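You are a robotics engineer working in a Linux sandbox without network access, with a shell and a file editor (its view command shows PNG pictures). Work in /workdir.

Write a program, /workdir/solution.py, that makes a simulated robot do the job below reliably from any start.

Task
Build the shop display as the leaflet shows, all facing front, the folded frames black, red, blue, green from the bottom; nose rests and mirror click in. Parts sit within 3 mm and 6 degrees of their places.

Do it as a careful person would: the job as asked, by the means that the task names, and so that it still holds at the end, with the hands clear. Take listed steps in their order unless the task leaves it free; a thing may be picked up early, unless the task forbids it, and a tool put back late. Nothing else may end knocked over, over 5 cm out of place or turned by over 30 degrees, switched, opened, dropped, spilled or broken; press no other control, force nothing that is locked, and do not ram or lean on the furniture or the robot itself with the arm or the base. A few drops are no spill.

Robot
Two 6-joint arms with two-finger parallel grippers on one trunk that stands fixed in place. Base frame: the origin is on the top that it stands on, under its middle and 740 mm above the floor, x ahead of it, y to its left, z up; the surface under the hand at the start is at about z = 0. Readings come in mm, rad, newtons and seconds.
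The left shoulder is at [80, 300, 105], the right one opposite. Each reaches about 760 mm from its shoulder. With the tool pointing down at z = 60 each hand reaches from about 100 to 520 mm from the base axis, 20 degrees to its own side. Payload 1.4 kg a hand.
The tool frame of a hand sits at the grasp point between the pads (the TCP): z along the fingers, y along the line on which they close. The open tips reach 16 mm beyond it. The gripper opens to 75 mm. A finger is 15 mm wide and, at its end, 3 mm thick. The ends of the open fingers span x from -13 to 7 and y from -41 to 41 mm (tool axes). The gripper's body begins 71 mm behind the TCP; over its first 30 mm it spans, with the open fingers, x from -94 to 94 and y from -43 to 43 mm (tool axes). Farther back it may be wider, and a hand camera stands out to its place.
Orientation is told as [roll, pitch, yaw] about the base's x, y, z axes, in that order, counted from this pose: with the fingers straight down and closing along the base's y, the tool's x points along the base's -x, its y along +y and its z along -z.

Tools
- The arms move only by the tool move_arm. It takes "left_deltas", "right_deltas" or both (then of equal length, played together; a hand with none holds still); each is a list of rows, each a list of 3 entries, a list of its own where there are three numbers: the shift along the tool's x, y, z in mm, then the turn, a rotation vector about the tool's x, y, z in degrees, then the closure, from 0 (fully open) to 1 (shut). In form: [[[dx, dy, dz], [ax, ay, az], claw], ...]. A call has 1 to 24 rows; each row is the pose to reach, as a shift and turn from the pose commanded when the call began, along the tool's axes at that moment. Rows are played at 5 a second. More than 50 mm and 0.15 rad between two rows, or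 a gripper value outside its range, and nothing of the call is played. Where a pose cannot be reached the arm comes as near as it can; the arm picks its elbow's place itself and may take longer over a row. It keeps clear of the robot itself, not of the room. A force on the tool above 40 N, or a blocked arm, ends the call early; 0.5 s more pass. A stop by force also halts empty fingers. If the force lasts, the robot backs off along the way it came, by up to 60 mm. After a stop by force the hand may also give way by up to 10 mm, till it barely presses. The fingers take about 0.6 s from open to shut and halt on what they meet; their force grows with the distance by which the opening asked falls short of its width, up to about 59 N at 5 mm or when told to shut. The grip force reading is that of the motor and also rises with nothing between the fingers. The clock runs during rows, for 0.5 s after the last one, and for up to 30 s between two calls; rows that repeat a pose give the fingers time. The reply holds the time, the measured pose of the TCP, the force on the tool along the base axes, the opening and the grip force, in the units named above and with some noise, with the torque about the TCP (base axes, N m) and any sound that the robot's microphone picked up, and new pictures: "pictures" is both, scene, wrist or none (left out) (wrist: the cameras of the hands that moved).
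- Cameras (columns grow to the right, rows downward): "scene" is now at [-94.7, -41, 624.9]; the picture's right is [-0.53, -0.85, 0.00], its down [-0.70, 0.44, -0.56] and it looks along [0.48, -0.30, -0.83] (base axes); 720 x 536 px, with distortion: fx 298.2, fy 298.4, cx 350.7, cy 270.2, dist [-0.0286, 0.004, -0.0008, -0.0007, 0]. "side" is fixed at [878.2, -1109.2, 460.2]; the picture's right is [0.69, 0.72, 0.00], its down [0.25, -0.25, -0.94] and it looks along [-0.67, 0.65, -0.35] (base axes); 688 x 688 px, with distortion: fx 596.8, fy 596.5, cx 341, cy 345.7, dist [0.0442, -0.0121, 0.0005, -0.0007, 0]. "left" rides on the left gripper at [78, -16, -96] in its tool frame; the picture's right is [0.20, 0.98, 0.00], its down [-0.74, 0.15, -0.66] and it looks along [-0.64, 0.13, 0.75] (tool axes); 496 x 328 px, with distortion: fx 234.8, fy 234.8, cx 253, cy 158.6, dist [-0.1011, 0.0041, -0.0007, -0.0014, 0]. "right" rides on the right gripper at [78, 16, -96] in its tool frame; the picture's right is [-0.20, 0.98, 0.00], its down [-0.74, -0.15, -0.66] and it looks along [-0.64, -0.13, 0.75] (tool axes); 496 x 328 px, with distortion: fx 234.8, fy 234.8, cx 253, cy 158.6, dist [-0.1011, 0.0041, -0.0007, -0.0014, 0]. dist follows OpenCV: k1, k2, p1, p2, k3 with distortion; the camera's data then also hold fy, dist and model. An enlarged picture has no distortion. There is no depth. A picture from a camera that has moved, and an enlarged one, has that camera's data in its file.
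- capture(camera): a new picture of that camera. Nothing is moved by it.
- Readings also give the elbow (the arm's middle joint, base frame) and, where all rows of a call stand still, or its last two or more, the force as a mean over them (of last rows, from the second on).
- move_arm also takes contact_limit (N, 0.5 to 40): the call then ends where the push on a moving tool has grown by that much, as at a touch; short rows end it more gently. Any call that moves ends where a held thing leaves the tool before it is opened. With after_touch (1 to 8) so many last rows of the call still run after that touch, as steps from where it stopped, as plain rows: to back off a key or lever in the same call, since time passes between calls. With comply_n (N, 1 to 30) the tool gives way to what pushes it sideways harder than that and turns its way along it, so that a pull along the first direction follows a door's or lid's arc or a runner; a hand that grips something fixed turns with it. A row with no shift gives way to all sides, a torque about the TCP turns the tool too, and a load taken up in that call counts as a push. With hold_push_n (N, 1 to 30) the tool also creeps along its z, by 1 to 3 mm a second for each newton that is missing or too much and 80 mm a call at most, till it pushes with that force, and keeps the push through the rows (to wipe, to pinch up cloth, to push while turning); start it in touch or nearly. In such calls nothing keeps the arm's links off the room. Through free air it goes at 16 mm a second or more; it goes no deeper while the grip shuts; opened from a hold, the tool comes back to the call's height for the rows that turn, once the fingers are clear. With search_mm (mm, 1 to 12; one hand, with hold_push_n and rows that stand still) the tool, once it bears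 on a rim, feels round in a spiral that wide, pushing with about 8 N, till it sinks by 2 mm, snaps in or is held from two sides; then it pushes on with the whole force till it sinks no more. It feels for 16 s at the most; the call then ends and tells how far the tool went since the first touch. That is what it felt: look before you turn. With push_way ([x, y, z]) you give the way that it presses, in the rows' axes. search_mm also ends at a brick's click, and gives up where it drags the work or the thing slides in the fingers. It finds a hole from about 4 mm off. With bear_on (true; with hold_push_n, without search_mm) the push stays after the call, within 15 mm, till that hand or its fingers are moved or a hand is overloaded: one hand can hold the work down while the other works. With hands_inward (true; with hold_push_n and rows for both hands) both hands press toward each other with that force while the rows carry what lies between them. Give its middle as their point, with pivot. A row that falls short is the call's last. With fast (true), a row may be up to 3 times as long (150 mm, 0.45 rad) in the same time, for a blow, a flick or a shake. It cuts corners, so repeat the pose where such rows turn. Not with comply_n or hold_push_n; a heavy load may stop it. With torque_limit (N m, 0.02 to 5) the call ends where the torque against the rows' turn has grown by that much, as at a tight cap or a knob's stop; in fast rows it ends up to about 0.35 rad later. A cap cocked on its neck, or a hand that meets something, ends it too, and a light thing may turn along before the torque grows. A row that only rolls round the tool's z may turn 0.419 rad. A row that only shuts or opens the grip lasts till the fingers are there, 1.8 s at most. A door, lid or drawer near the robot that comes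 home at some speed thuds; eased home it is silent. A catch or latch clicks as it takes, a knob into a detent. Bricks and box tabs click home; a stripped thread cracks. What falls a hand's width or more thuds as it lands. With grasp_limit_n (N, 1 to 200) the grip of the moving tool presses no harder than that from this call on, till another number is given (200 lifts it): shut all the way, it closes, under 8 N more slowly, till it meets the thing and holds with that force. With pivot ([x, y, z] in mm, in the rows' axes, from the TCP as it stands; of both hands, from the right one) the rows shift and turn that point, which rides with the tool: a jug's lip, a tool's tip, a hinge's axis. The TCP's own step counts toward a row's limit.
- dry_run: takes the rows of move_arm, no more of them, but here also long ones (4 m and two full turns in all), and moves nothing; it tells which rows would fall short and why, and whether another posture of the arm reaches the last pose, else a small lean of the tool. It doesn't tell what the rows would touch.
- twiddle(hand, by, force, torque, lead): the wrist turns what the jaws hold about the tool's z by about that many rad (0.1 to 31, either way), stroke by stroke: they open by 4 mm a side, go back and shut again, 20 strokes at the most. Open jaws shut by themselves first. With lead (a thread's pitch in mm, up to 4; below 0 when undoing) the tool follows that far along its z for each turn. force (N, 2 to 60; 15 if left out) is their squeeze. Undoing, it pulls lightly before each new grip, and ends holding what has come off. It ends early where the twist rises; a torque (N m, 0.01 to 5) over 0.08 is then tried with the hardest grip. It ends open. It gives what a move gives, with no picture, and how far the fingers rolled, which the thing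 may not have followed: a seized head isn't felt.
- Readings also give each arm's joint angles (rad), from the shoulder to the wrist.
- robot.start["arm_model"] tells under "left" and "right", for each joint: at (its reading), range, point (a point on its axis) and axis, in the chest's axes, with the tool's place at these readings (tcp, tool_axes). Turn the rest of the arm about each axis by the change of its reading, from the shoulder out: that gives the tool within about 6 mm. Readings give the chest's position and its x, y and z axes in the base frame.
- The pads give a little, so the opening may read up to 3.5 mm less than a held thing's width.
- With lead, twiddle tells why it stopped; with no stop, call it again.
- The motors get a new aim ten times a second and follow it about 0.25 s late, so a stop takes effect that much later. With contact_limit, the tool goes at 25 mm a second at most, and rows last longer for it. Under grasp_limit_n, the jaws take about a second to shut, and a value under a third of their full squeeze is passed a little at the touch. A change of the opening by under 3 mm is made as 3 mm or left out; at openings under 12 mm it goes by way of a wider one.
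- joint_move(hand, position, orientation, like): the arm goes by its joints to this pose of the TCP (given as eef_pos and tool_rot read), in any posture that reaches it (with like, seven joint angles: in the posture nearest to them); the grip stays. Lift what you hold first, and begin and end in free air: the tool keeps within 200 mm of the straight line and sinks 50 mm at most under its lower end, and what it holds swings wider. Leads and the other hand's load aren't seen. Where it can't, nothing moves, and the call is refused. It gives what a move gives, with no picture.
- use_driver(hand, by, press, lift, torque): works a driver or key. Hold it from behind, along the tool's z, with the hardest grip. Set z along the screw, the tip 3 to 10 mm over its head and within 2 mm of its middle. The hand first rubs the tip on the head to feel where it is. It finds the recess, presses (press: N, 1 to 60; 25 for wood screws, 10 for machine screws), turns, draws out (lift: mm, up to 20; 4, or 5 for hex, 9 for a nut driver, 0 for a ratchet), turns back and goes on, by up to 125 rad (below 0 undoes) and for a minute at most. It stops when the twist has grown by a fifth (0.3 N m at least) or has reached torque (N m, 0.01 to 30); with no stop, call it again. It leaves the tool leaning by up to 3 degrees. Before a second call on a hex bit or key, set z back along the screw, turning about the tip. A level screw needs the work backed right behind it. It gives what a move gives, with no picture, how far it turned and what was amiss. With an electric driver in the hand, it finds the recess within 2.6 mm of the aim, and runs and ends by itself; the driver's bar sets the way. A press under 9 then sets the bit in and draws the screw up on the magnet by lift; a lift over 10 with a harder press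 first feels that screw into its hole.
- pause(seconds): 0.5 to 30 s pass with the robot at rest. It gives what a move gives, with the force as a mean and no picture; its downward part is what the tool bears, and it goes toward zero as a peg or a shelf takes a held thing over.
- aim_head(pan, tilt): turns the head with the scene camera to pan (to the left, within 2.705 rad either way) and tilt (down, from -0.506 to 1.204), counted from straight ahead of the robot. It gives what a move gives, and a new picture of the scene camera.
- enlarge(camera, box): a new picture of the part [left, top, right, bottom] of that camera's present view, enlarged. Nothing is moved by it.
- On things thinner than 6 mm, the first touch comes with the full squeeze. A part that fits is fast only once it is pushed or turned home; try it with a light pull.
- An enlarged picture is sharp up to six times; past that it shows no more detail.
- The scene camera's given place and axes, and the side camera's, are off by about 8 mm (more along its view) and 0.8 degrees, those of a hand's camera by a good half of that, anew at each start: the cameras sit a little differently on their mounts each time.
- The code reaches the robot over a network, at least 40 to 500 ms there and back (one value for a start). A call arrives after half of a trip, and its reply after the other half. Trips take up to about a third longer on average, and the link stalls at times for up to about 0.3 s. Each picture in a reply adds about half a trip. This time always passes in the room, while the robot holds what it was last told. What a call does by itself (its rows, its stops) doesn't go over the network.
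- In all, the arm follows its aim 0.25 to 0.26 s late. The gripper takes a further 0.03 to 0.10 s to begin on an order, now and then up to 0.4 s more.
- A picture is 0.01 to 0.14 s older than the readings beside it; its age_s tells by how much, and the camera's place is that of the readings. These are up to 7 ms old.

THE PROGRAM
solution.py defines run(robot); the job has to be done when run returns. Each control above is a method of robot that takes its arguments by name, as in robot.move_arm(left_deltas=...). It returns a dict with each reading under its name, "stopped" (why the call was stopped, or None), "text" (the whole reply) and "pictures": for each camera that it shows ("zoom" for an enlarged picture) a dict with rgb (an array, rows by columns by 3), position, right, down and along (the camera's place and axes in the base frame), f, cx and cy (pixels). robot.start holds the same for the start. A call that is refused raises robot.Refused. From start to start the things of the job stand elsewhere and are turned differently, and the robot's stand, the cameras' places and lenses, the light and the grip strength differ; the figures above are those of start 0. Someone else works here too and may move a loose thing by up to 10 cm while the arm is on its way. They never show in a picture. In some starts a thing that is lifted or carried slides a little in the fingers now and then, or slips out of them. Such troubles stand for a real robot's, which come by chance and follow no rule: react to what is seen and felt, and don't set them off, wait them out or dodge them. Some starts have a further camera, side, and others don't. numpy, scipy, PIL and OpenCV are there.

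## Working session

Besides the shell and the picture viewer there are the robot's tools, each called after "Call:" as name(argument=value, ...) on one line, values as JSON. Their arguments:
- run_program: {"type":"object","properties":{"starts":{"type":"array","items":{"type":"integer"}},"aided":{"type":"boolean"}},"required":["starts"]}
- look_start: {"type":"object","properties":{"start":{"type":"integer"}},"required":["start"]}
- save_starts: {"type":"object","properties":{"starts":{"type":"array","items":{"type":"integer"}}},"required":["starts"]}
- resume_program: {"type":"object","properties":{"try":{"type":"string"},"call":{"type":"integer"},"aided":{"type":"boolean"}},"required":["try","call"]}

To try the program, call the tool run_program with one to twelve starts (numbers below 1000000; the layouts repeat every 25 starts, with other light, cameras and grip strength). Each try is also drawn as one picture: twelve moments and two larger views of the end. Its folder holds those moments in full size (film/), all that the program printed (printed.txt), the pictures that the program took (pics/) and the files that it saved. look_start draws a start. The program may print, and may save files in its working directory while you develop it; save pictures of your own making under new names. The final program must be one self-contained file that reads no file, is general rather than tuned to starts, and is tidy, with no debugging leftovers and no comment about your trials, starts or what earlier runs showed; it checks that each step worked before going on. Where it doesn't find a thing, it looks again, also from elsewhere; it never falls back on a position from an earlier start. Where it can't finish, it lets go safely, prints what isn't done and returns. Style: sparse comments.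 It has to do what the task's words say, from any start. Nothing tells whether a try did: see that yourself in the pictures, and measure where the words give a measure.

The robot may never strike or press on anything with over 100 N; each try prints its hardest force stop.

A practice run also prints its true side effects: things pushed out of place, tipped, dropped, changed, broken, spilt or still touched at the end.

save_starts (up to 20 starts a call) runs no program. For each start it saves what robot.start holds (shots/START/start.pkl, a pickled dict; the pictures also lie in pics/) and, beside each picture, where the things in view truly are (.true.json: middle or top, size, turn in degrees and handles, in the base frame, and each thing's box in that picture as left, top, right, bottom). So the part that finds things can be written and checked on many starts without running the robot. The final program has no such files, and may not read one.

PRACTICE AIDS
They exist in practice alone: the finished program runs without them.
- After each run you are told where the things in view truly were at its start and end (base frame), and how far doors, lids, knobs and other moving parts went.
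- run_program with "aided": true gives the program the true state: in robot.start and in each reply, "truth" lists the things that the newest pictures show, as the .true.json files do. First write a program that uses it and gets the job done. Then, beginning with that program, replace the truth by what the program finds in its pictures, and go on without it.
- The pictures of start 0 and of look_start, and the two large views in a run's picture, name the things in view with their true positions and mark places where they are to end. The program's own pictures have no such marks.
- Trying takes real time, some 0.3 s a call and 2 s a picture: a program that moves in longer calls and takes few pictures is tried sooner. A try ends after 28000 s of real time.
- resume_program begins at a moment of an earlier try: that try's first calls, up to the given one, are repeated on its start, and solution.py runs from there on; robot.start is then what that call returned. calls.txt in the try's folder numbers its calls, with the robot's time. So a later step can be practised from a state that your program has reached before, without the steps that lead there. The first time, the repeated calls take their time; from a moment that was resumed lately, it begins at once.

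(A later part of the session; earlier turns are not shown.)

View /workdir/tmp/m.png

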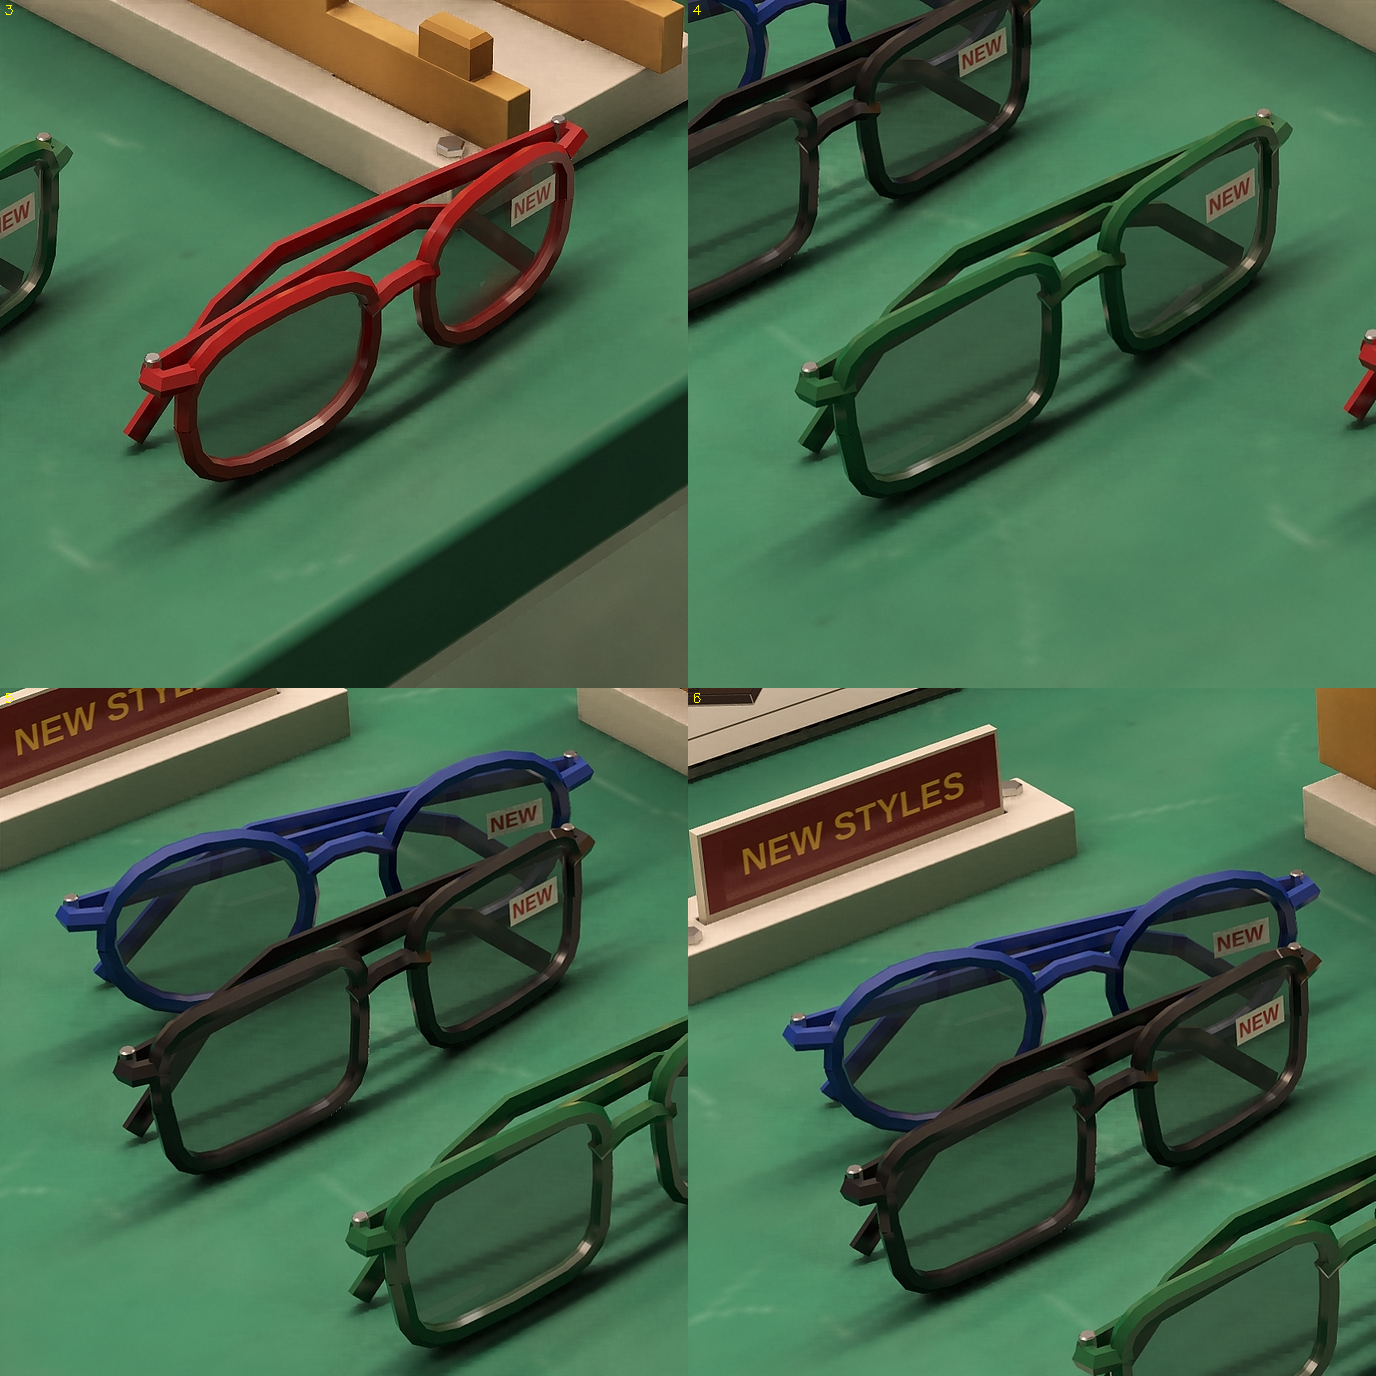

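View /workdir/tmp/m2.png

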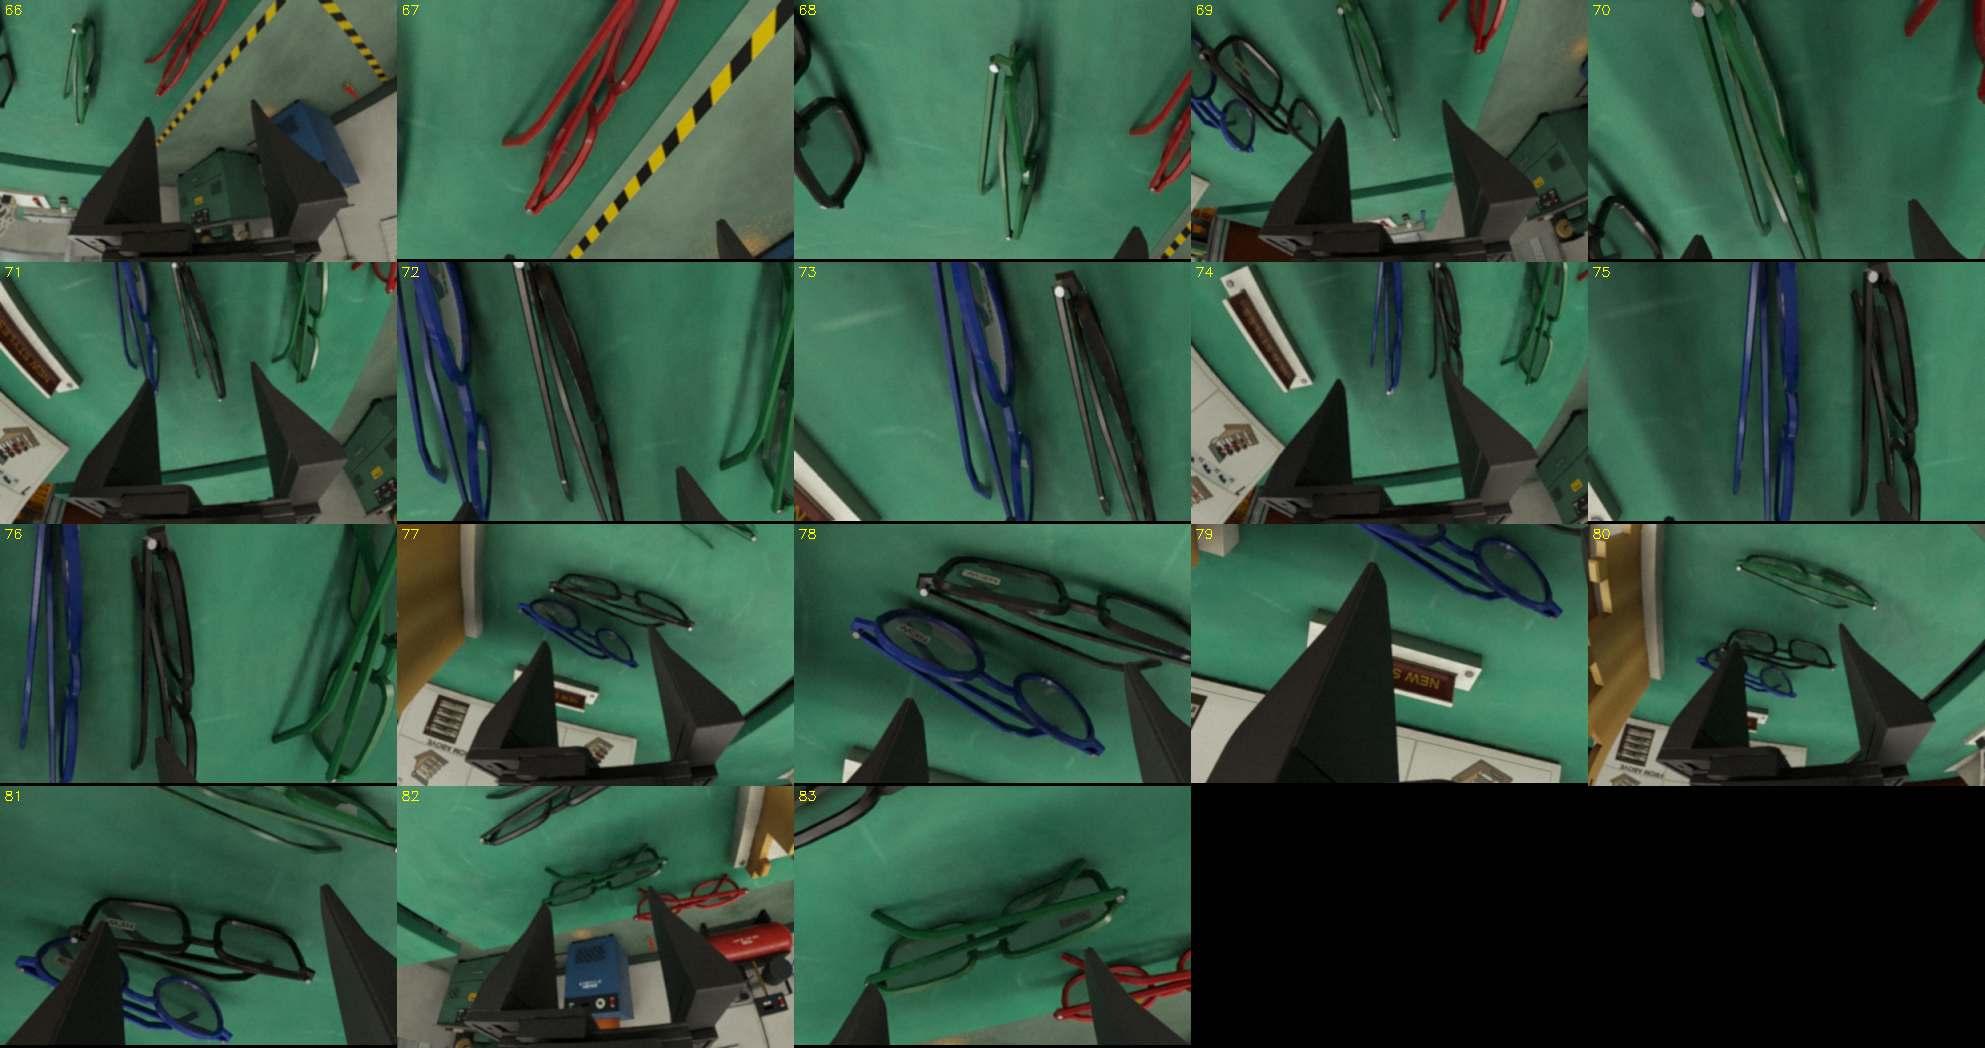

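```bash
cd /workdir; ls; ls runs; cat src/a_kin.py; cat src/c_parts.py; cat exp/G.json
```

```text
exp
pics
runs
shots
solution.py
src
start0
tmp
002_start0
003_start0
004_start0
005_start0
006_start0
import math
import numpy as np
import cv2
from scipy.spatial.transform import Rotation

DOWN = np.diag([-1.0, 1.0, -1.0])
MOVING = [0, 1, 3, 4, 5, 6]


def unit(v):
    v = np.asarray(v, float)
    return v / np.linalg.norm(v)


def rot(v):
    return cv2.Rodrigues(np.asarray(v, float).reshape(3))[0]


def rotvec(R):
    return Rotation.from_matrix(R).as_rotvec()


def rx(deg):
    return rot([math.radians(deg), 0, 0])


def ry(deg):
    return rot([0, math.radians(deg), 0])


def rz(deg):
    return rot([0, 0, math.radians(deg)])


def pose(p=(0, 0, 0), R=None):
    T = np.eye(4)
    T[:3, 3] = p
    if R is not None:
        T[:3, :3] = R
    return T


def inv(T):
    return pose(-T[:3, :3].T @ T[:3, 3], T[:3, :3].T)


def apply(T, p):
    return np.asarray(p, float) @ T[:3, :3].T + T[:3, 3]


def ortho(R):
    u, _, v = np.linalg.svd(R)
    return u @ v


def gap(A, B):
    """Shift and turn that lead from pose A to pose B, in their common frame."""
    return np.r_[B[:3, 3] - A[:3, 3], rotvec(B[:3, :3] @ A[:3, :3].T)]


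def nudge(T, d):
    return pose(T[:3, 3] + d[:3], rot(d[3:]) @ T[:3, :3])


def heading(T):
    return math.degrees(math.atan2(T[1, 0] - T[0, 1], T[0, 0] + T[1, 1]))


class Chain:
    """Kinematics of one arm."""

    def __init__(self, model, chest):
        self.at = np.array(model['at'])[MOVING]
        self.low, self.high = np.array(model['range'])[MOVING].T
        self.point = np.array(model['point'])[MOVING] + chest
        self.axis = np.array([unit(model['axis'][i]) for i in MOVING])
        self.tool = pose(np.array(model['tcp']) + chest, ortho(np.array(model['tool_axes']).T))

    def frames(self, q):
        T, points, axes = np.eye(4), [], []
        for p, a, d in zip(self.point, self.axis, q - self.at):
            points.append(apply(T, p))
            axes.append(T[:3, :3] @ a)
            R = rot(a * d)
            T = T @ pose(p - R @ p, R)
        return T @ self.tool, np.array(points), np.array(axes)

    def fk(self, q):
        return self.frames(q)[0]

    def jacobian(self, q):
        T, points, axes = self.frames(q)
        return T, np.vstack([np.cross(axes, T[:3, 3] - points).T, axes.T])

    def ik(self, goal, q, bounded=True):
        """Joint angles nearest to the goal, and the miss in mm (a degree counts as 3.5 mm)."""
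        weight = np.array([1, 1, 1, 200, 200, 200.0])
        q = np.array(q, float)
        for _ in range(60):
            T, J = self.jacobian(q)
            e = gap(T, goal) * weight
            J = J * weight[:, None]
            step = np.linalg.solve(J.T @ J + 20 * np.eye(6), J.T @ e)
            if bounded:
                held = ((q <= self.low) & (step < 0)) | ((q >= self.high) & (step > 0))
                if held.any():
                    J[:, held] = 0
                    step = np.linalg.solve(J.T @ J + 20 * np.eye(6), J.T @ e)
            size = np.abs(step).max()
            q = q + step * min(1, 0.3 / max(size, 1e-9))
            if bounded:
                q = np.clip(q, self.low, self.high)
            if size < 2e-6:
                break
        return q, float(np.linalg.norm(gap(self.fk(q), goal) * weight))

    def solve(self, goal):
        """Like ik, from an elbow-up posture that faces the goal."""
        wrist = apply(goal, [-44, 0, -170]) - self.point[0]
        turn = math.atan2(wrist[1], wrist[0]) * self.axis[0][2]
        q = np.array([turn, 0.4, 1.3, 1.0, 1.57, 0.0])
        T, _, axes = self.frames(q)
        q[5] = np.clip(rotvec(goal[:3, :3] @ T[:3, :3].T) @ axes[5], -2, 2)
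        return self.ik(goal, q)

    def margin(self, q):
        return float(min((q - self.low).min(), (self.high - q).min()))


# ---------------------------------------------------------------- the parts (mm; x to the front, z up)

def around(c, size):
    return c - size / 2, c + size / 2


def plinth_shape(g):
    holes = [around(x, g['mort_l']) + around(y, g['mort_w']) for x in (g['mort_x0'], g['mort_x1']) for y in (g['mid_y'] - g['mort_y'], g['mid_y'] + g['mort_y'])]
    holes.append(around(g['slot_x'], g['slot_w']) + around(g['mid_y'], g['slot_l']))
    holes.append(around(g['sock_x'], g['sock_w']) + around(g['sock_y'], g['sock_w']))
    floor = Paint((40, 28, 22), WALNUT.side)
    return Shape(pierced(-145, 145, -120, 120, -12, 0, holes, WALNUT) + [block(-145, 145, -120, 120, -20, -12, floor)])


def shelf_shape(g):
    holes = [around(g['sh_hx'], g['sh_hl']) + around(y, g['sh_hw']) for y in (-g['sh_hy'], g['sh_hy'])]
    holes.append(around(g['sh_px'], g['sh_pl']) + around(0, g['sh_pw']))
    t = g['sh_t']
    return Shape(pierced(-22, 22, -96, 96, 0, t, holes, WHITE) + [
        block(-22, -22 + g['lip_b'], -96, 96, t, g['lip_bh'], WHITE), block(22 - g['lip_f'], 22, -96, 96, t, g['lip_fh'], BRASS)])


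def panel_shape(g):
    solids = []
    x = g['p_front']
    for k in range(4):
        top = g['p_z0'] + k * g['p_rise']
        solids.append(block(x - g['p_run'], x, -4, 4, 0, top, BEECH))
        span = around(g['t_x0'] - k * g['p_run'], g['t_l']) + around(0, g['t_w'])
        solids += [block(*span, top, top + g['t_h'], BEECH), block(*span, top + g['t_h'], top + g['t_h'] + g['t_c'], BEECH, 0, g['t_i'])]
        x -= g['p_run']
    back, top, foot = g['p_back'], g['p_top'], g['n_z']
    a, b = around(g['n_x'], g['n_w'])
    c = g['n_c']
    solids += [block(back, x, -4, 4, 0, foot, BEECH),
               prism([(back, foot), (a, foot), (a, top - c), (a - c, top), (back, top)], 1, -4, 4, BEECH),
               prism([(x, foot), (b, foot), (b, top - c), (b + c, top), (x, top)], 1, -4, 4, BEECH)]
    for x in (g['f_x0'], g['f_x1']):
        span = around(x, g['f_l']) + around(0, 8)
        solids += [block(*span, -g['f_h'] + 2, 0, BEECH), block(*span, -g['f_h'], -g['f_h'] + 2, BEECH, 2)]
    return Shape(solids)


def rest_shape(g):
    half = [(g['r_y0'], 0), (g['r_y1'], g['r_z1']), (g['r_y2'], g['r_z2']), (g['r_y3'], g['r_z3']), (g['r_y4'], g['r_z4'])]
    outline = half + [(-y, z) for y, z in half[::-1]]
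    peg = around(0, 6) + around(0, 8)
    return Shape([prism(outline, 0, *around(0, g['r_t']), BRASS), block(*peg, -g['r_peg'] + 1.5, 0, BRASS), block(*peg, -g['r_peg'], -g['r_peg'] + 1.5, BRASS, 1.5)])


GLASS = Paint((215, 210, 200), (200, 195, 185), edges=False)
SIGN = Paint((0, 0, 0), (0, 0, 0), edges=False)


def mirror_shape(g):
    n = np.array([math.cos(g['m_tilt'] / 57.3), 0, math.sin(g['m_tilt'] / 57.3)])
    c = np.array([g['m_x'], 0, g['m_z']])
    t = g['m_t'] / 2
    peg = around(0, 8) + around(0, 8)
    return Shape([rod([0, 0, 0], [0, 0, g['m_ch']], g['m_cr'], BRASS, 20), rod([0, 0, 0], [0, 0, g['m_z'] - g['m_r'] + 2], g['m_sr'], BRASS, 16),
                  rod(c - t * n, c + t * n, g['m_r'], BRASS, 28), rod(c, c + (t + 0.1) * n, g['m_r'] - 3, GLASS),
                  block(*peg, -g['m_peg'] + 2, 0, BRASS), block(*peg, -g['m_peg'], -g['m_peg'] + 2, BRASS, 2)])


def board_shape(width, height):
    y = width / 2
    return Shape([block(-2, 2, -y, y, 0, height, WHITE), block(-2.1, 2.1, -y + 0.1, y - 0.1, 0.1, height - 0.1, SIGN)][:1])


def holder_shape(length, width, height):
    return Shape([block(*around(0, length), *around(0, width), 0, height, WHITE)])
{"mort_l": 30.8, "mort_w": 8.8, "mort_x0": -85.1, "mort_x1": 74.9, "mort_y": 83, "mid_y": -15, "slot_x": 132, "slot_w": 4.8, "slot_l": 90.8, "sock_x": -90, "sock_y": 100, "sock_w": 8.6, "sh_hx": 2, "sh_hl": 16.8, "sh_hw": 8.8, "sh_hy": 83, "sh_px": 12, "sh_pl": 6.6, "sh_pw": 8.6, "sh_t": 5.5433566592215255, "lip_b": 3.0224571234815656, "lip_bh": 10.42271374828156, "lip_f": 2.738068199003598, "lip_fh": 10.333170609790338, "p_front": 127, "p_run": 58.05, "p_z0": 16, "p_rise": 30.011628072876857, "t_x0": 107.19886208931352, "t_l": 16, "t_w": 8, "t_h": 8.553286672323514, "t_c": 1.709986634998066, "t_i":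 1.1677730087873168, "p_back": -127, "p_top": 161, "n_z": 139.1064024854589, "n_x": -116, "n_w": 4.8, "n_c": 1.0908098576575596, "f_x0": -73.5, "f_x1": 86.5, "f_l": 30, "f_h": 12, "r_y0": 10.517429863597442, "r_y1": 9.519313952854409, "r_z1": 8.9483508402359, "r_y2": 7.459434860038437, "r_z2": 12.05421239155858, "r_y3": 5.557681159054036, "r_z3": 14.913518329546408, "r_y4": 2.0450099172922247, "r_z4": 17.983309788278106, "r_t": 11.054105520262386, "r_peg": 5, "m_tilt": 0.08477068600137061, "m_x": 1.537372753884975, "m_z": 159.52722710501484, "m_t": 6.2732423645369195, "m_ch": 5.206958988500957, "m_cr": 8.71602971407407, "m_r": 33.33698434139838, "m_sr": 3.7837945059408935, "m_peg": 10, "st_l": 316.0527980279325, "st_w": 43.99187029978665, "st_h": 13.276520964400163, "ph_l": 239.0713982589454, "ph_w": 88.63373149998755, "ph_h": 15.261826302931603, "hh_l": 27.984579022100682, "hh_w": 219.97780283929833, "hh_h": 13.287166180052278, "nh_l": 27.998090420122992, "nh_w": 119.90339262751115, "nh_h": 13.3}
```

```bash
cd /workdir; cat src/b_vision.py
```

```text
# ---------------------------------------------------------------- solids and scenes

class Paint:
    """Rough colour of a material on level and on upright faces."""

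    def __init__(self, top, side, creases=True, edges=True):
        self.top, self.side = np.array(top, float), np.array(side, float)
        self.creases, self.edges = creases, edges


BENCH = Paint((55, 130, 95), (55, 130, 95))
WHITE = Paint((220, 218, 210), (135, 135, 125))
WALNUT = Paint((110, 72, 52), (35, 22, 15))
BEECH = Paint((220, 170, 90), (150, 103, 40))
BRASS = Paint((195, 150, 45), (160, 120, 35), creases=False)
FINGER = Paint((48, 48, 48), (42, 42, 42), creases=False)
UNKNOWN = Paint((0, 0, 0), (0, 0, 0), edges=False)


class Solid:
    """Convex body between two outlines with equally many corners."""

    def __init__(self, a, b, paint):
        a, b = np.array(a, float), np.array(b, float)
        n = len(a)
        a1, b1 = np.roll(a, -1, 0), np.roll(b, -1, 0)
        normals = np.vstack([np.cross(b1 - a, b - a1), np.cross(a - a[0], a1 - a[0]).sum(0),
                             np.cross(b - b[0], b1 - b[0]).sum(0)])
        normals /= np.linalg.norm(normals, axis=1, keepdims=True)
        on = np.vstack([(a + b + a1 + b1) / 4, a.mean(0), b.mean(0)])
        self.corners = np.vstack([a, b])
        self.centre = self.corners.mean(0)
        normals *= np.sign(((on - self.centre) * normals).sum(1))[:, None]
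        self.normals, self.offsets = normals, (normals * on).sum(1)
        self.radius = np.linalg.norm(self.corners - self.centre, axis=1).max()
        i = np.arange(n)
        self.edges = np.concatenate([np.stack(e, 1) for e in ((a, a1), (b, b1), (a, b))])
        self.sides = np.concatenate([np.c_[i, i * 0 + n], np.c_[i, i * 0 + n + 1], np.c_[i, i - 1] % n])
        self.paint = paint


def block(x0, x1, y0, y1, z0, z1, paint, inset0=0.0, inset1=0.0):
    def ring(z, d):
        return [(x0 + d, y0 + d, z), (x1 - d, y0 + d, z), (x1 - d, y1 - d, z), (x0 + d, y1 - d, z)]
    return Solid(ring(z0, inset0), ring(z1, inset1), paint)


def prism(outline, axis, lo, hi, paint):
    return Solid(np.insert(np.array(outline, float), axis, lo, 1), np.insert(np.array(outline, float), axis, hi, 1), paint)


def rod(p, q, radius, paint, n=12, up=(0.3, 0.5, 0.8)):
    """Prism from p to q; radius may be a pair (across, along up)."""
    p, q = np.array(p, float), np.array(q, float)
    u = unit(np.cross(q - p, up))
    v = unit(np.cross(u, q - p))
    a = (np.arange(n) + 0.5) * 2 * math.pi / n
    ru, rv = np.broadcast_to(radius, 2) / math.cos(math.pi / n)
    ring = np.outer(np.cos(a) * ru, u) + np.outer(np.sin(a) * rv, v)
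    return Solid(p + ring, q + ring, paint)


def pierced(x0, x1, y0, y1, z0, z1, holes, paint):
    """Slab with holes (x0, x1, y0, y1) whose spans along y do not overlap unless they are equal."""
    solids, y = [], y0
    for span in sorted({h[2:] for h in holes}):
        solids.append(block(x0, x1, y, span[0], z0, z1, paint))
        x = x0
        for h in sorted(h for h in holes if h[2:] == span):
            solids.append(block(x, h[0], *span, z0, z1, paint))
            x = h[1]
        solids.append(block(x, x1, *span, z0, z1, paint))
        y = span[1]
    return solids + [block(x0, x1, y, y1, z0, z1, paint)]


class Shape:
    """Union of convex solids, packed for ray casting."""

    def __init__(self, solids):
        self.solids = solids
        most = max(len(s.normals) for s in solids)
        fill = [np.minimum(np.arange(most), len(s.normals) - 1) for s in solids]
        self.normals = np.array([s.normals[i] for s, i in zip(solids, fill)])
        self.offsets = np.array([s.offsets[i] for s, i in zip(solids, fill)])
        self.centres = np.array([s.centre for s in solids])
        self.radii = np.array([s.radius for s in solids])
        self.top = np.array([s.paint.top for s in solids])
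        self.side = np.array([s.paint.side for s in solids])
        self.creases = np.array([s.paint.creases for s in solids])
        self.known = np.array([s.paint.edges for s in solids])
        self.edges = np.concatenate([s.edges for s in solids])
        self.edge_normals = np.concatenate([s.normals[s.sides] for s in solids])
        self.edge_known = np.concatenate([np.full(len(s.edges), s.paint.edges) for s in solids])
        self.corners = np.concatenate([s.corners for s in solids])
        self.low, self.high = self.corners.min(0), self.corners.max(0)

    def cast(self, origin, rays):
        """Distance, solid and face normal of the first hit of each unit ray."""
        depth, solid, normal = np.full(len(rays), np.inf), np.zeros(len(rays), int), np.zeros((len(rays), 3))
        with np.errstate(divide='ignore', invalid='ignore'):
            a, b = (self.low - origin) / rays, (self.high - origin) / rays
            near = np.flatnonzero(np.maximum(np.minimum(a, b).max(1), 0) <= np.maximum(a, b).min(1))
            to = self.centres - origin
            along = rays[near] @ to.T
            i, s = np.nonzero(((to ** 2).sum(1) - along ** 2 < self.radii ** 2) & (along > -self.radii))
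            i = near[i]
            slope = np.einsum('pmk,pk->pm', self.normals[s], rays[i])
            t = (self.offsets - self.normals @ origin)[s] / slope
        enter = np.where(slope < 0, t, -np.inf)
        face = enter.argmax(1)
        first = enter[np.arange(len(i)), face]
        hit = np.flatnonzero((first > 1) & (first <= np.where(slope >= 0, t, np.inf).min(1)))
        hit = hit[np.argsort(-first[hit])]
        depth[i[hit]], solid[i[hit]], normal[i[hit]] = first[hit], s[hit], self.normals[s[hit], face[hit]]
        return depth, solid, normal

    def clearance(self, points):
        """Lower bound of each point's distance from the shape, negative inside."""
        return (np.einsum('smk,pk->psm', self.normals, points) - self.offsets).max(2).min(1)


def spread(shift, turn):
    """Covariance of a pose from its deviations in mm and degrees."""
    return np.diag(np.r_[np.broadcast_to(shift, 3), np.radians(np.broadcast_to(turn, 3))] ** 2)


def step_of(A, B):
    """Shift and turn from pose A to pose B in A's axes."""
    D = inv(A) @ B
    return np.r_[D[:3, 3], rotvec(D[:3, :3])]


def moved(T, d):
    return T @ pose(d[:3], rot(d[3:]))


class Node:
    """A rigid thing with an uncertain pose relative to its parent."""

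    def __init__(self, name, shape=None, T=None, parent=None, cov=None):
        self.name, self.shape = name, shape
        self.T, self.parent, self.cov = np.eye(4) if T is None else T, parent, cov

    def world(self):
        return self.T if self.parent is None else self.parent.world() @ self.T

    def line(self):
        return [self] + (self.parent.line() if self.parent else [])

    def attach(self, parent, cov=None):
        W = self.world()
        self.parent, self.T = parent, W if parent is None else inv(parent.world()) @ W
        if cov is not None:
            self.cov = cov


def trace(bodies, origin, rays):
    """What each ray meets first: distance, body (-1 for the bench), expected colour, and what is known of it."""
    with np.errstate(divide='ignore'):
        depth = np.where(rays[:, 2] < 0, -origin[2] / rays[:, 2], 1e4) + 3
    which, colour = np.full(len(rays), -1), np.tile(BENCH.top, (len(rays), 1))
    known, creases = np.ones(len(rays), bool), np.ones(len(rays), bool)
    for k, body in enumerate(bodies):
        W, shape = body.world(), body.shape
        d, solid, normal = shape.cast(apply(inv(W), origin), rays @ W[:3, :3])
        i = np.flatnonzero(d < depth)
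        s = solid[i]
        lit = np.clip(normal[i] @ W[2, :3], -0.3, 1)[:, None]
        depth[i], which[i], known[i], creases[i] = d[i], k, shape.known[s], shape.creases[s]
        colour[i] = shape.side[s] + lit * (shape.top[s] - shape.side[s])
    return depth, which, colour, known, creases


# ---------------------------------------------------------------- pictures and pose fitting

def camera_pose(picture):
    return pose(picture['position'], ortho(np.array([picture['right'], picture['down'], picture['along']]).T))


class View:
    """A picture together with the node of the camera that took it."""

    def __init__(self, picture, camera):
        self.camera = camera
        self.rgb = picture['rgb']
        self.smooth = cv2.GaussianBlur(self.rgb.astype(np.float32), (0, 0), 0.8)
        self.size = np.array(self.rgb.shape[1::-1])
        self.f = np.array([picture['f'], picture.get('fy', picture['f'])])
        self.centre = np.array([picture['cx'], picture['cy']]) - PIXEL_MIDDLE
        self.dist = np.array(picture.get('dist', np.zeros(5)), float)

    def project(self, points):
        """Pixel positions and depths of points in the base frame."""
        p = apply(inv(self.camera.world()), points)
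        z = np.maximum(p[..., 2], 1.0)
        x, y = p[..., 0] / z, p[..., 1] / z
        k1, k2, p1, p2, _ = self.dist
        r2 = np.minimum(x * x + y * y, 3.5)
        s = 1 + k1 * r2 + k2 * r2 * r2
        uv = np.stack([x * s + 2 * p1 * x * y + p2 * (r2 + 2 * x * x), y * s + p1 * (r2 + 2 * y * y) + 2 * p2 * x * y], -1)
        return uv * self.f + self.centre, p[..., 2]

    def rays(self, uv):
        goal = (uv - self.centre) / self.f
        p = goal.copy()
        k1, k2, p1, p2, _ = self.dist
        for _ in range(12 if self.dist.any() else 0):
            x, y = p.T
            r2 = np.minimum(x * x + y * y, 3.5)
            drift = np.c_[2 * p1 * x * y + p2 * (r2 + 2 * x * x), p1 * (r2 + 2 * y * y) + 2 * p2 * x * y]
            p = (goal - drift) / (1 + k1 * r2 + k2 * r2 * r2)[:, None]
        d = np.c_[p, np.ones(len(p))] @ self.camera.world()[:3, :3].T
        return d / np.linalg.norm(d, axis=1, keepdims=True)

    def inside(self, points, margin=3):
        uv, z = self.project(points)
        return (z > 15) & (uv > margin).all(-1) & (uv < self.size - 1 - margin).all(-1)

    def read(self, uv, image=None):
        uv = uv.astype(np.float32)
        return cv2.remap(self.smooth if image is None else image, uv[..., 0], uv[..., 1], cv2.INTER_LINEAR,
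                         borderMode=cv2.BORDER_REPLICATE)


PIXEL_MIDDLE = 0.5


def tone(rgb):
    return np.log(rgb + 30.0)


class Marks:
    """Points on the edges of one body that a view should show, with the colours expected beside them."""

    def __init__(self, view, body, bodies, spacing):
        self.view, self.body = view, body
        W, shape, eye = body.world(), body.shape, view.camera.world()[:3, 3]
        facing = np.einsum('ejk,ek->ej', shape.edge_normals, apply(inv(W), eye) - shape.edges.mean(1))
        edge = np.flatnonzero((facing.max(1) > 0) & shape.edge_known)
        ends, z = view.project(apply(W, shape.edges[edge]))
        length = np.linalg.norm(ends[:, 1] - ends[:, 0], axis=1)
        count = np.where((z.max(1) > 15) & (length > 2.5), np.clip(np.round(length / spacing), 1, 250), 0).astype(int)
        share = (np.arange(count.sum()) - np.repeat(np.cumsum(count) - count, count) + 0.5) / np.repeat(count, count)
        self.edge, self.share = np.repeat(edge, count), share
        self.keep(view.inside(apply(W, self.local())))
        points = apply(W, self.local())
        along = np.diff(shape.edges[self.edge], axis=1)[:, 0] @ W[:3, :3].T
        self.uv, z = view.project(points)
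        tangent = view.project(points + 0.1 * along / np.linalg.norm(along, axis=1, keepdims=True))[0] - self.uv
        self.normal = tangent[:, ::-1] * [1, -1] / np.maximum(np.linalg.norm(tangent, axis=1, keepdims=True), 1e-9)
        self.scale = z / view.f[0]
        n = len(points)
        rays = view.rays(np.concatenate([self.uv + k * self.normal for k in (-0.02, 0.02, -2, 2, -5, 5)]))
        depth, which, colour, known, creases = (v.reshape(6, n, *v.shape[1:]) for v in trace(bodies, eye, rays))
        own = which == bodies.index(body)
        touches = own[:2] & (np.abs(depth[:2] - np.linalg.norm(points - eye, axis=1)) < 0.6)
        sheer = np.linalg.norm(tone(colour[1]) - tone(colour[0]), axis=1)
        self.contrast = tone(colour[3]) - tone(colour[2])
        self.change = colour[3] - colour[2]
        steady = np.linalg.norm(tone(colour[2:4]) - tone(colour[:2]), axis=2).max(0) < 0.5 * sheer
        soft = own[:2].all(0) & ~creases[:2].any(0) & (np.linalg.norm(self.contrast, axis=1) < 0.5)
        self.keep(touches.any(0) & (sheer > 0.22) & steady & known.all(0) & ~soft)

    def keep(self, mask):
        for name in ('edge', 'share', 'uv', 'normal', 'scale', 'contrast', 'change'):
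            if hasattr(self, name):
                setattr(self, name, getattr(self, name)[mask])

    def local(self, shape=None):
        ends = (shape or self.body.shape).edges[self.edge]
        return ends[:, 0] + self.share[:, None] * (ends[:, 1] - ends[:, 0])

    def offsets(self, shape=None):
        """How far each mark has moved across its edge since it was laid, in pixels."""
        return ((self.view.project(apply(self.body.world(), self.local(shape)))[0] - self.uv) * self.normal).sum(1)

    def jacobian(self, free):
        points = apply(self.body.world(), self.local())
        uv = self.view.project(points)[0]
        g = np.stack([((self.view.project(points + 0.01 * e)[0] - uv) * self.normal).sum(1) / 0.01 for e in np.eye(3)], 1)
        J = np.zeros((len(points), 6 * len(free)))
        for k, node in enumerate(free):
            sign = (node in self.body.line()) - (node in self.view.camera.line())
            if sign:
                W = node.world()
                J[:, 6 * k:6 * k + 6] = sign * np.c_[g @ W[:3, :3], np.cross(points - W[:3, 3], g) @ W[:3, :3]]
        return J

    def scan(self, reach):
        """How well the picture bears out each mark at every offset, and the best-placed offset near each."""
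        s = np.arange(-reach - 2, reach + 3)
        line = self.uv[:, None] + s[None, :, None] * self.normal[:, None]
        tangent = (self.normal[:, ::-1] * [1, -1])[:, None]
        profile = sum(self.view.read(line + k * tangent) for k in (-1.5, 0, 1.5)) / 3
        seen = tone(profile[:, 4:]) - tone(profile[:, :-4])
        want = np.linalg.norm(self.contrast, axis=1, keepdims=True)
        part = np.einsum('nsc,nc->ns', seen, self.contrast) / want
        match = np.clip(part / np.maximum(np.linalg.norm(seen, axis=2), 1e-6), 0, 1)
        quality = np.clip((part - 0.04) / (0.35 * want), 0, 1) * match ** 3
        slope = np.einsum('nsc,nc->ns', profile[:, 2:] - profile[:, :-2], self.change)
        before, here, after = slope[:, :-2], slope[:, 1:-1], slope[:, 2:]
        peak = (here >= before) & (here > after) & (here > 0) & ((line[:, 2:-2] > 1) & (line[:, 2:-2] < self.view.size - 2)).all(2)
        fine = np.clip(0.5 * (before - after) / np.minimum(before - 2 * here + after, -1e-6), -0.5, 0.5)
        return quality * peak, s[2:-2] + fine * peak


class Fit:
    """Moves the free nodes, within their uncertainty, till the edges of the bodies match the views."""

    def __init__(self, views, bodies, shown, free):
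        self.views, self.bodies, self.shown, self.free = views, bodies, shown, free
        self.start = [node.T.copy() for node in free]
        self.prior = np.zeros((6 * len(free), 6 * len(free)))
        for k, node in enumerate(free):
            self.prior[6 * k:6 * k + 6, 6 * k:6 * k + 6] = np.linalg.inv(node.cov)
        self.cov = np.linalg.inv(self.prior)
        self.marks, self.support, self.score = [], {}, 0.0

    def drift(self):
        return np.concatenate([step_of(T, node.T) for T, node in zip(self.start, self.free)])

    def shift(self, x):
        for k, node in enumerate(self.free):
            node.T = moved(node.T, x[6 * k:6 * k + 6])

    def undo(self):
        for T, node in zip(self.start, self.free):
            node.T = T.copy()

    def lay(self, spacing, views=None):
        marks = (Marks(v, b, self.bodies, spacing) for v in views or self.views for b in self.shown
                 if v.project(apply(b.world(), b.shape.corners))[1].max() > 15)
        self.marks = [m for m in marks if len(m.edge)]
        return sum(len(m.edge) for m in self.marks) > 5

    def search(self, views=None, tries=1500):
        """Stochastic search of the whole uncertainty for the pose that most edges bear out."""
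        if not self.lay(9, views):
            return
        J = np.vstack([m.jacobian(self.free) for m in self.marks])
        width = np.sqrt(np.einsum('ni,ij,nj->n', J, self.cov, J))
        reach = int(np.clip(3 * np.percentile(width, 90), 6, 90))
        quality = np.vstack([m.scan(reach)[0] for m in self.marks]).astype(np.float32)
        rng = np.random.default_rng(len(J))
        pick = rng.permutation(len(J))[:500]
        J, quality, width = J[pick], quality[pick], np.median(width)
        root, drift, s = np.linalg.cholesky(self.cov), self.drift(), np.arange(-reach, reach + 1)
        size, best = 1.0, np.zeros((1, len(drift)))
        blur = max(width / 4, 1.2)
        while True:
            field = quality.copy()
            for k in range(1, int(2.5 * blur) + 1):
                near = np.float32(math.exp(-0.5 * (k / blur) ** 2))
                field[:, k:] = np.maximum(field[:, k:], near * quality[:, :-k])
                field[:, :-k] = np.maximum(field[:, :-k], near * quality[:, k:])
            for _ in range(2):
                x = best[rng.integers(len(best), size=tries)] + size * rng.standard_normal((tries, len(drift))) @ root.T
                x[:len(best)] = best
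                at = np.clip(np.rint(x @ J.T).astype(np.int32) + reach, 0, len(s) - 1)
                score = field[np.arange(len(J)), at].sum(1) - 0.5 * np.einsum('ti,ti->t', (x + drift) @ self.prior, x + drift)
                best = x[np.argsort(-score)[:tries // 40]]
                size *= 0.7
            if blur <= 1.2:
                break
            blur = max(blur * 0.6, 1.2)
        self.shift(best[0])

    def refine(self, reach=8, spacing=7, views=None):
        """Robust least squares on the nearest fitting edges."""
        self.support, self.score = {}, 0.0
        if not self.lay(spacing, views):
            return
        quality, where = (np.vstack(v) for v in zip(*[m.scan(reach) for m in self.marks]))
        J = np.vstack([m.jacobian(self.free) for m in self.marks])
        drift, x = self.drift(), np.zeros(J.shape[1])
        for blur in np.geomspace(reach / 2, 0.8, 9):
            miss = where - (J @ x)[:, None]
            like = quality / (1 + (miss / blur) ** 2) ** 2
            at = np.arange(len(J)), like.argmax(1)
            weight = like[at] / max(blur, 1.2) ** 2
            info = J.T @ (J * weight[:, None]) + self.prior
            x = np.linalg.solve(info, J.T @ (weight * where[at]) - self.prior @ drift)
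        self.shift(x)
        self.cov = np.linalg.inv(info)
        good = (quality[at] > 0.25) & (np.abs(where[at] - J @ x) < 1.3)
        self.score = float(like[at].sum())
        first = 0
        for m in self.marks:
            span = slice(first, first + len(m.edge))
            m.good, m.found, m.weight = good[span], where[at][span], weight[span]
            met, laid = self.support.get(m.body, (0, 0))
            self.support[m.body] = met + int(m.good.sum()), laid + len(m.good)
            first = span.stop

    def share(self, *bodies):
        """Share of the expected edge points of these bodies (or of all) that were found."""
        met, laid = np.sum([self.support.get(b, (0, 0)) for b in bodies or self.shown], 0)
        return met / max(laid, 12)

    def own_cov(self, node):
        k = 6 * self.free.index(node)
        return self.cov[k:k + 6, k:k + 6]
```

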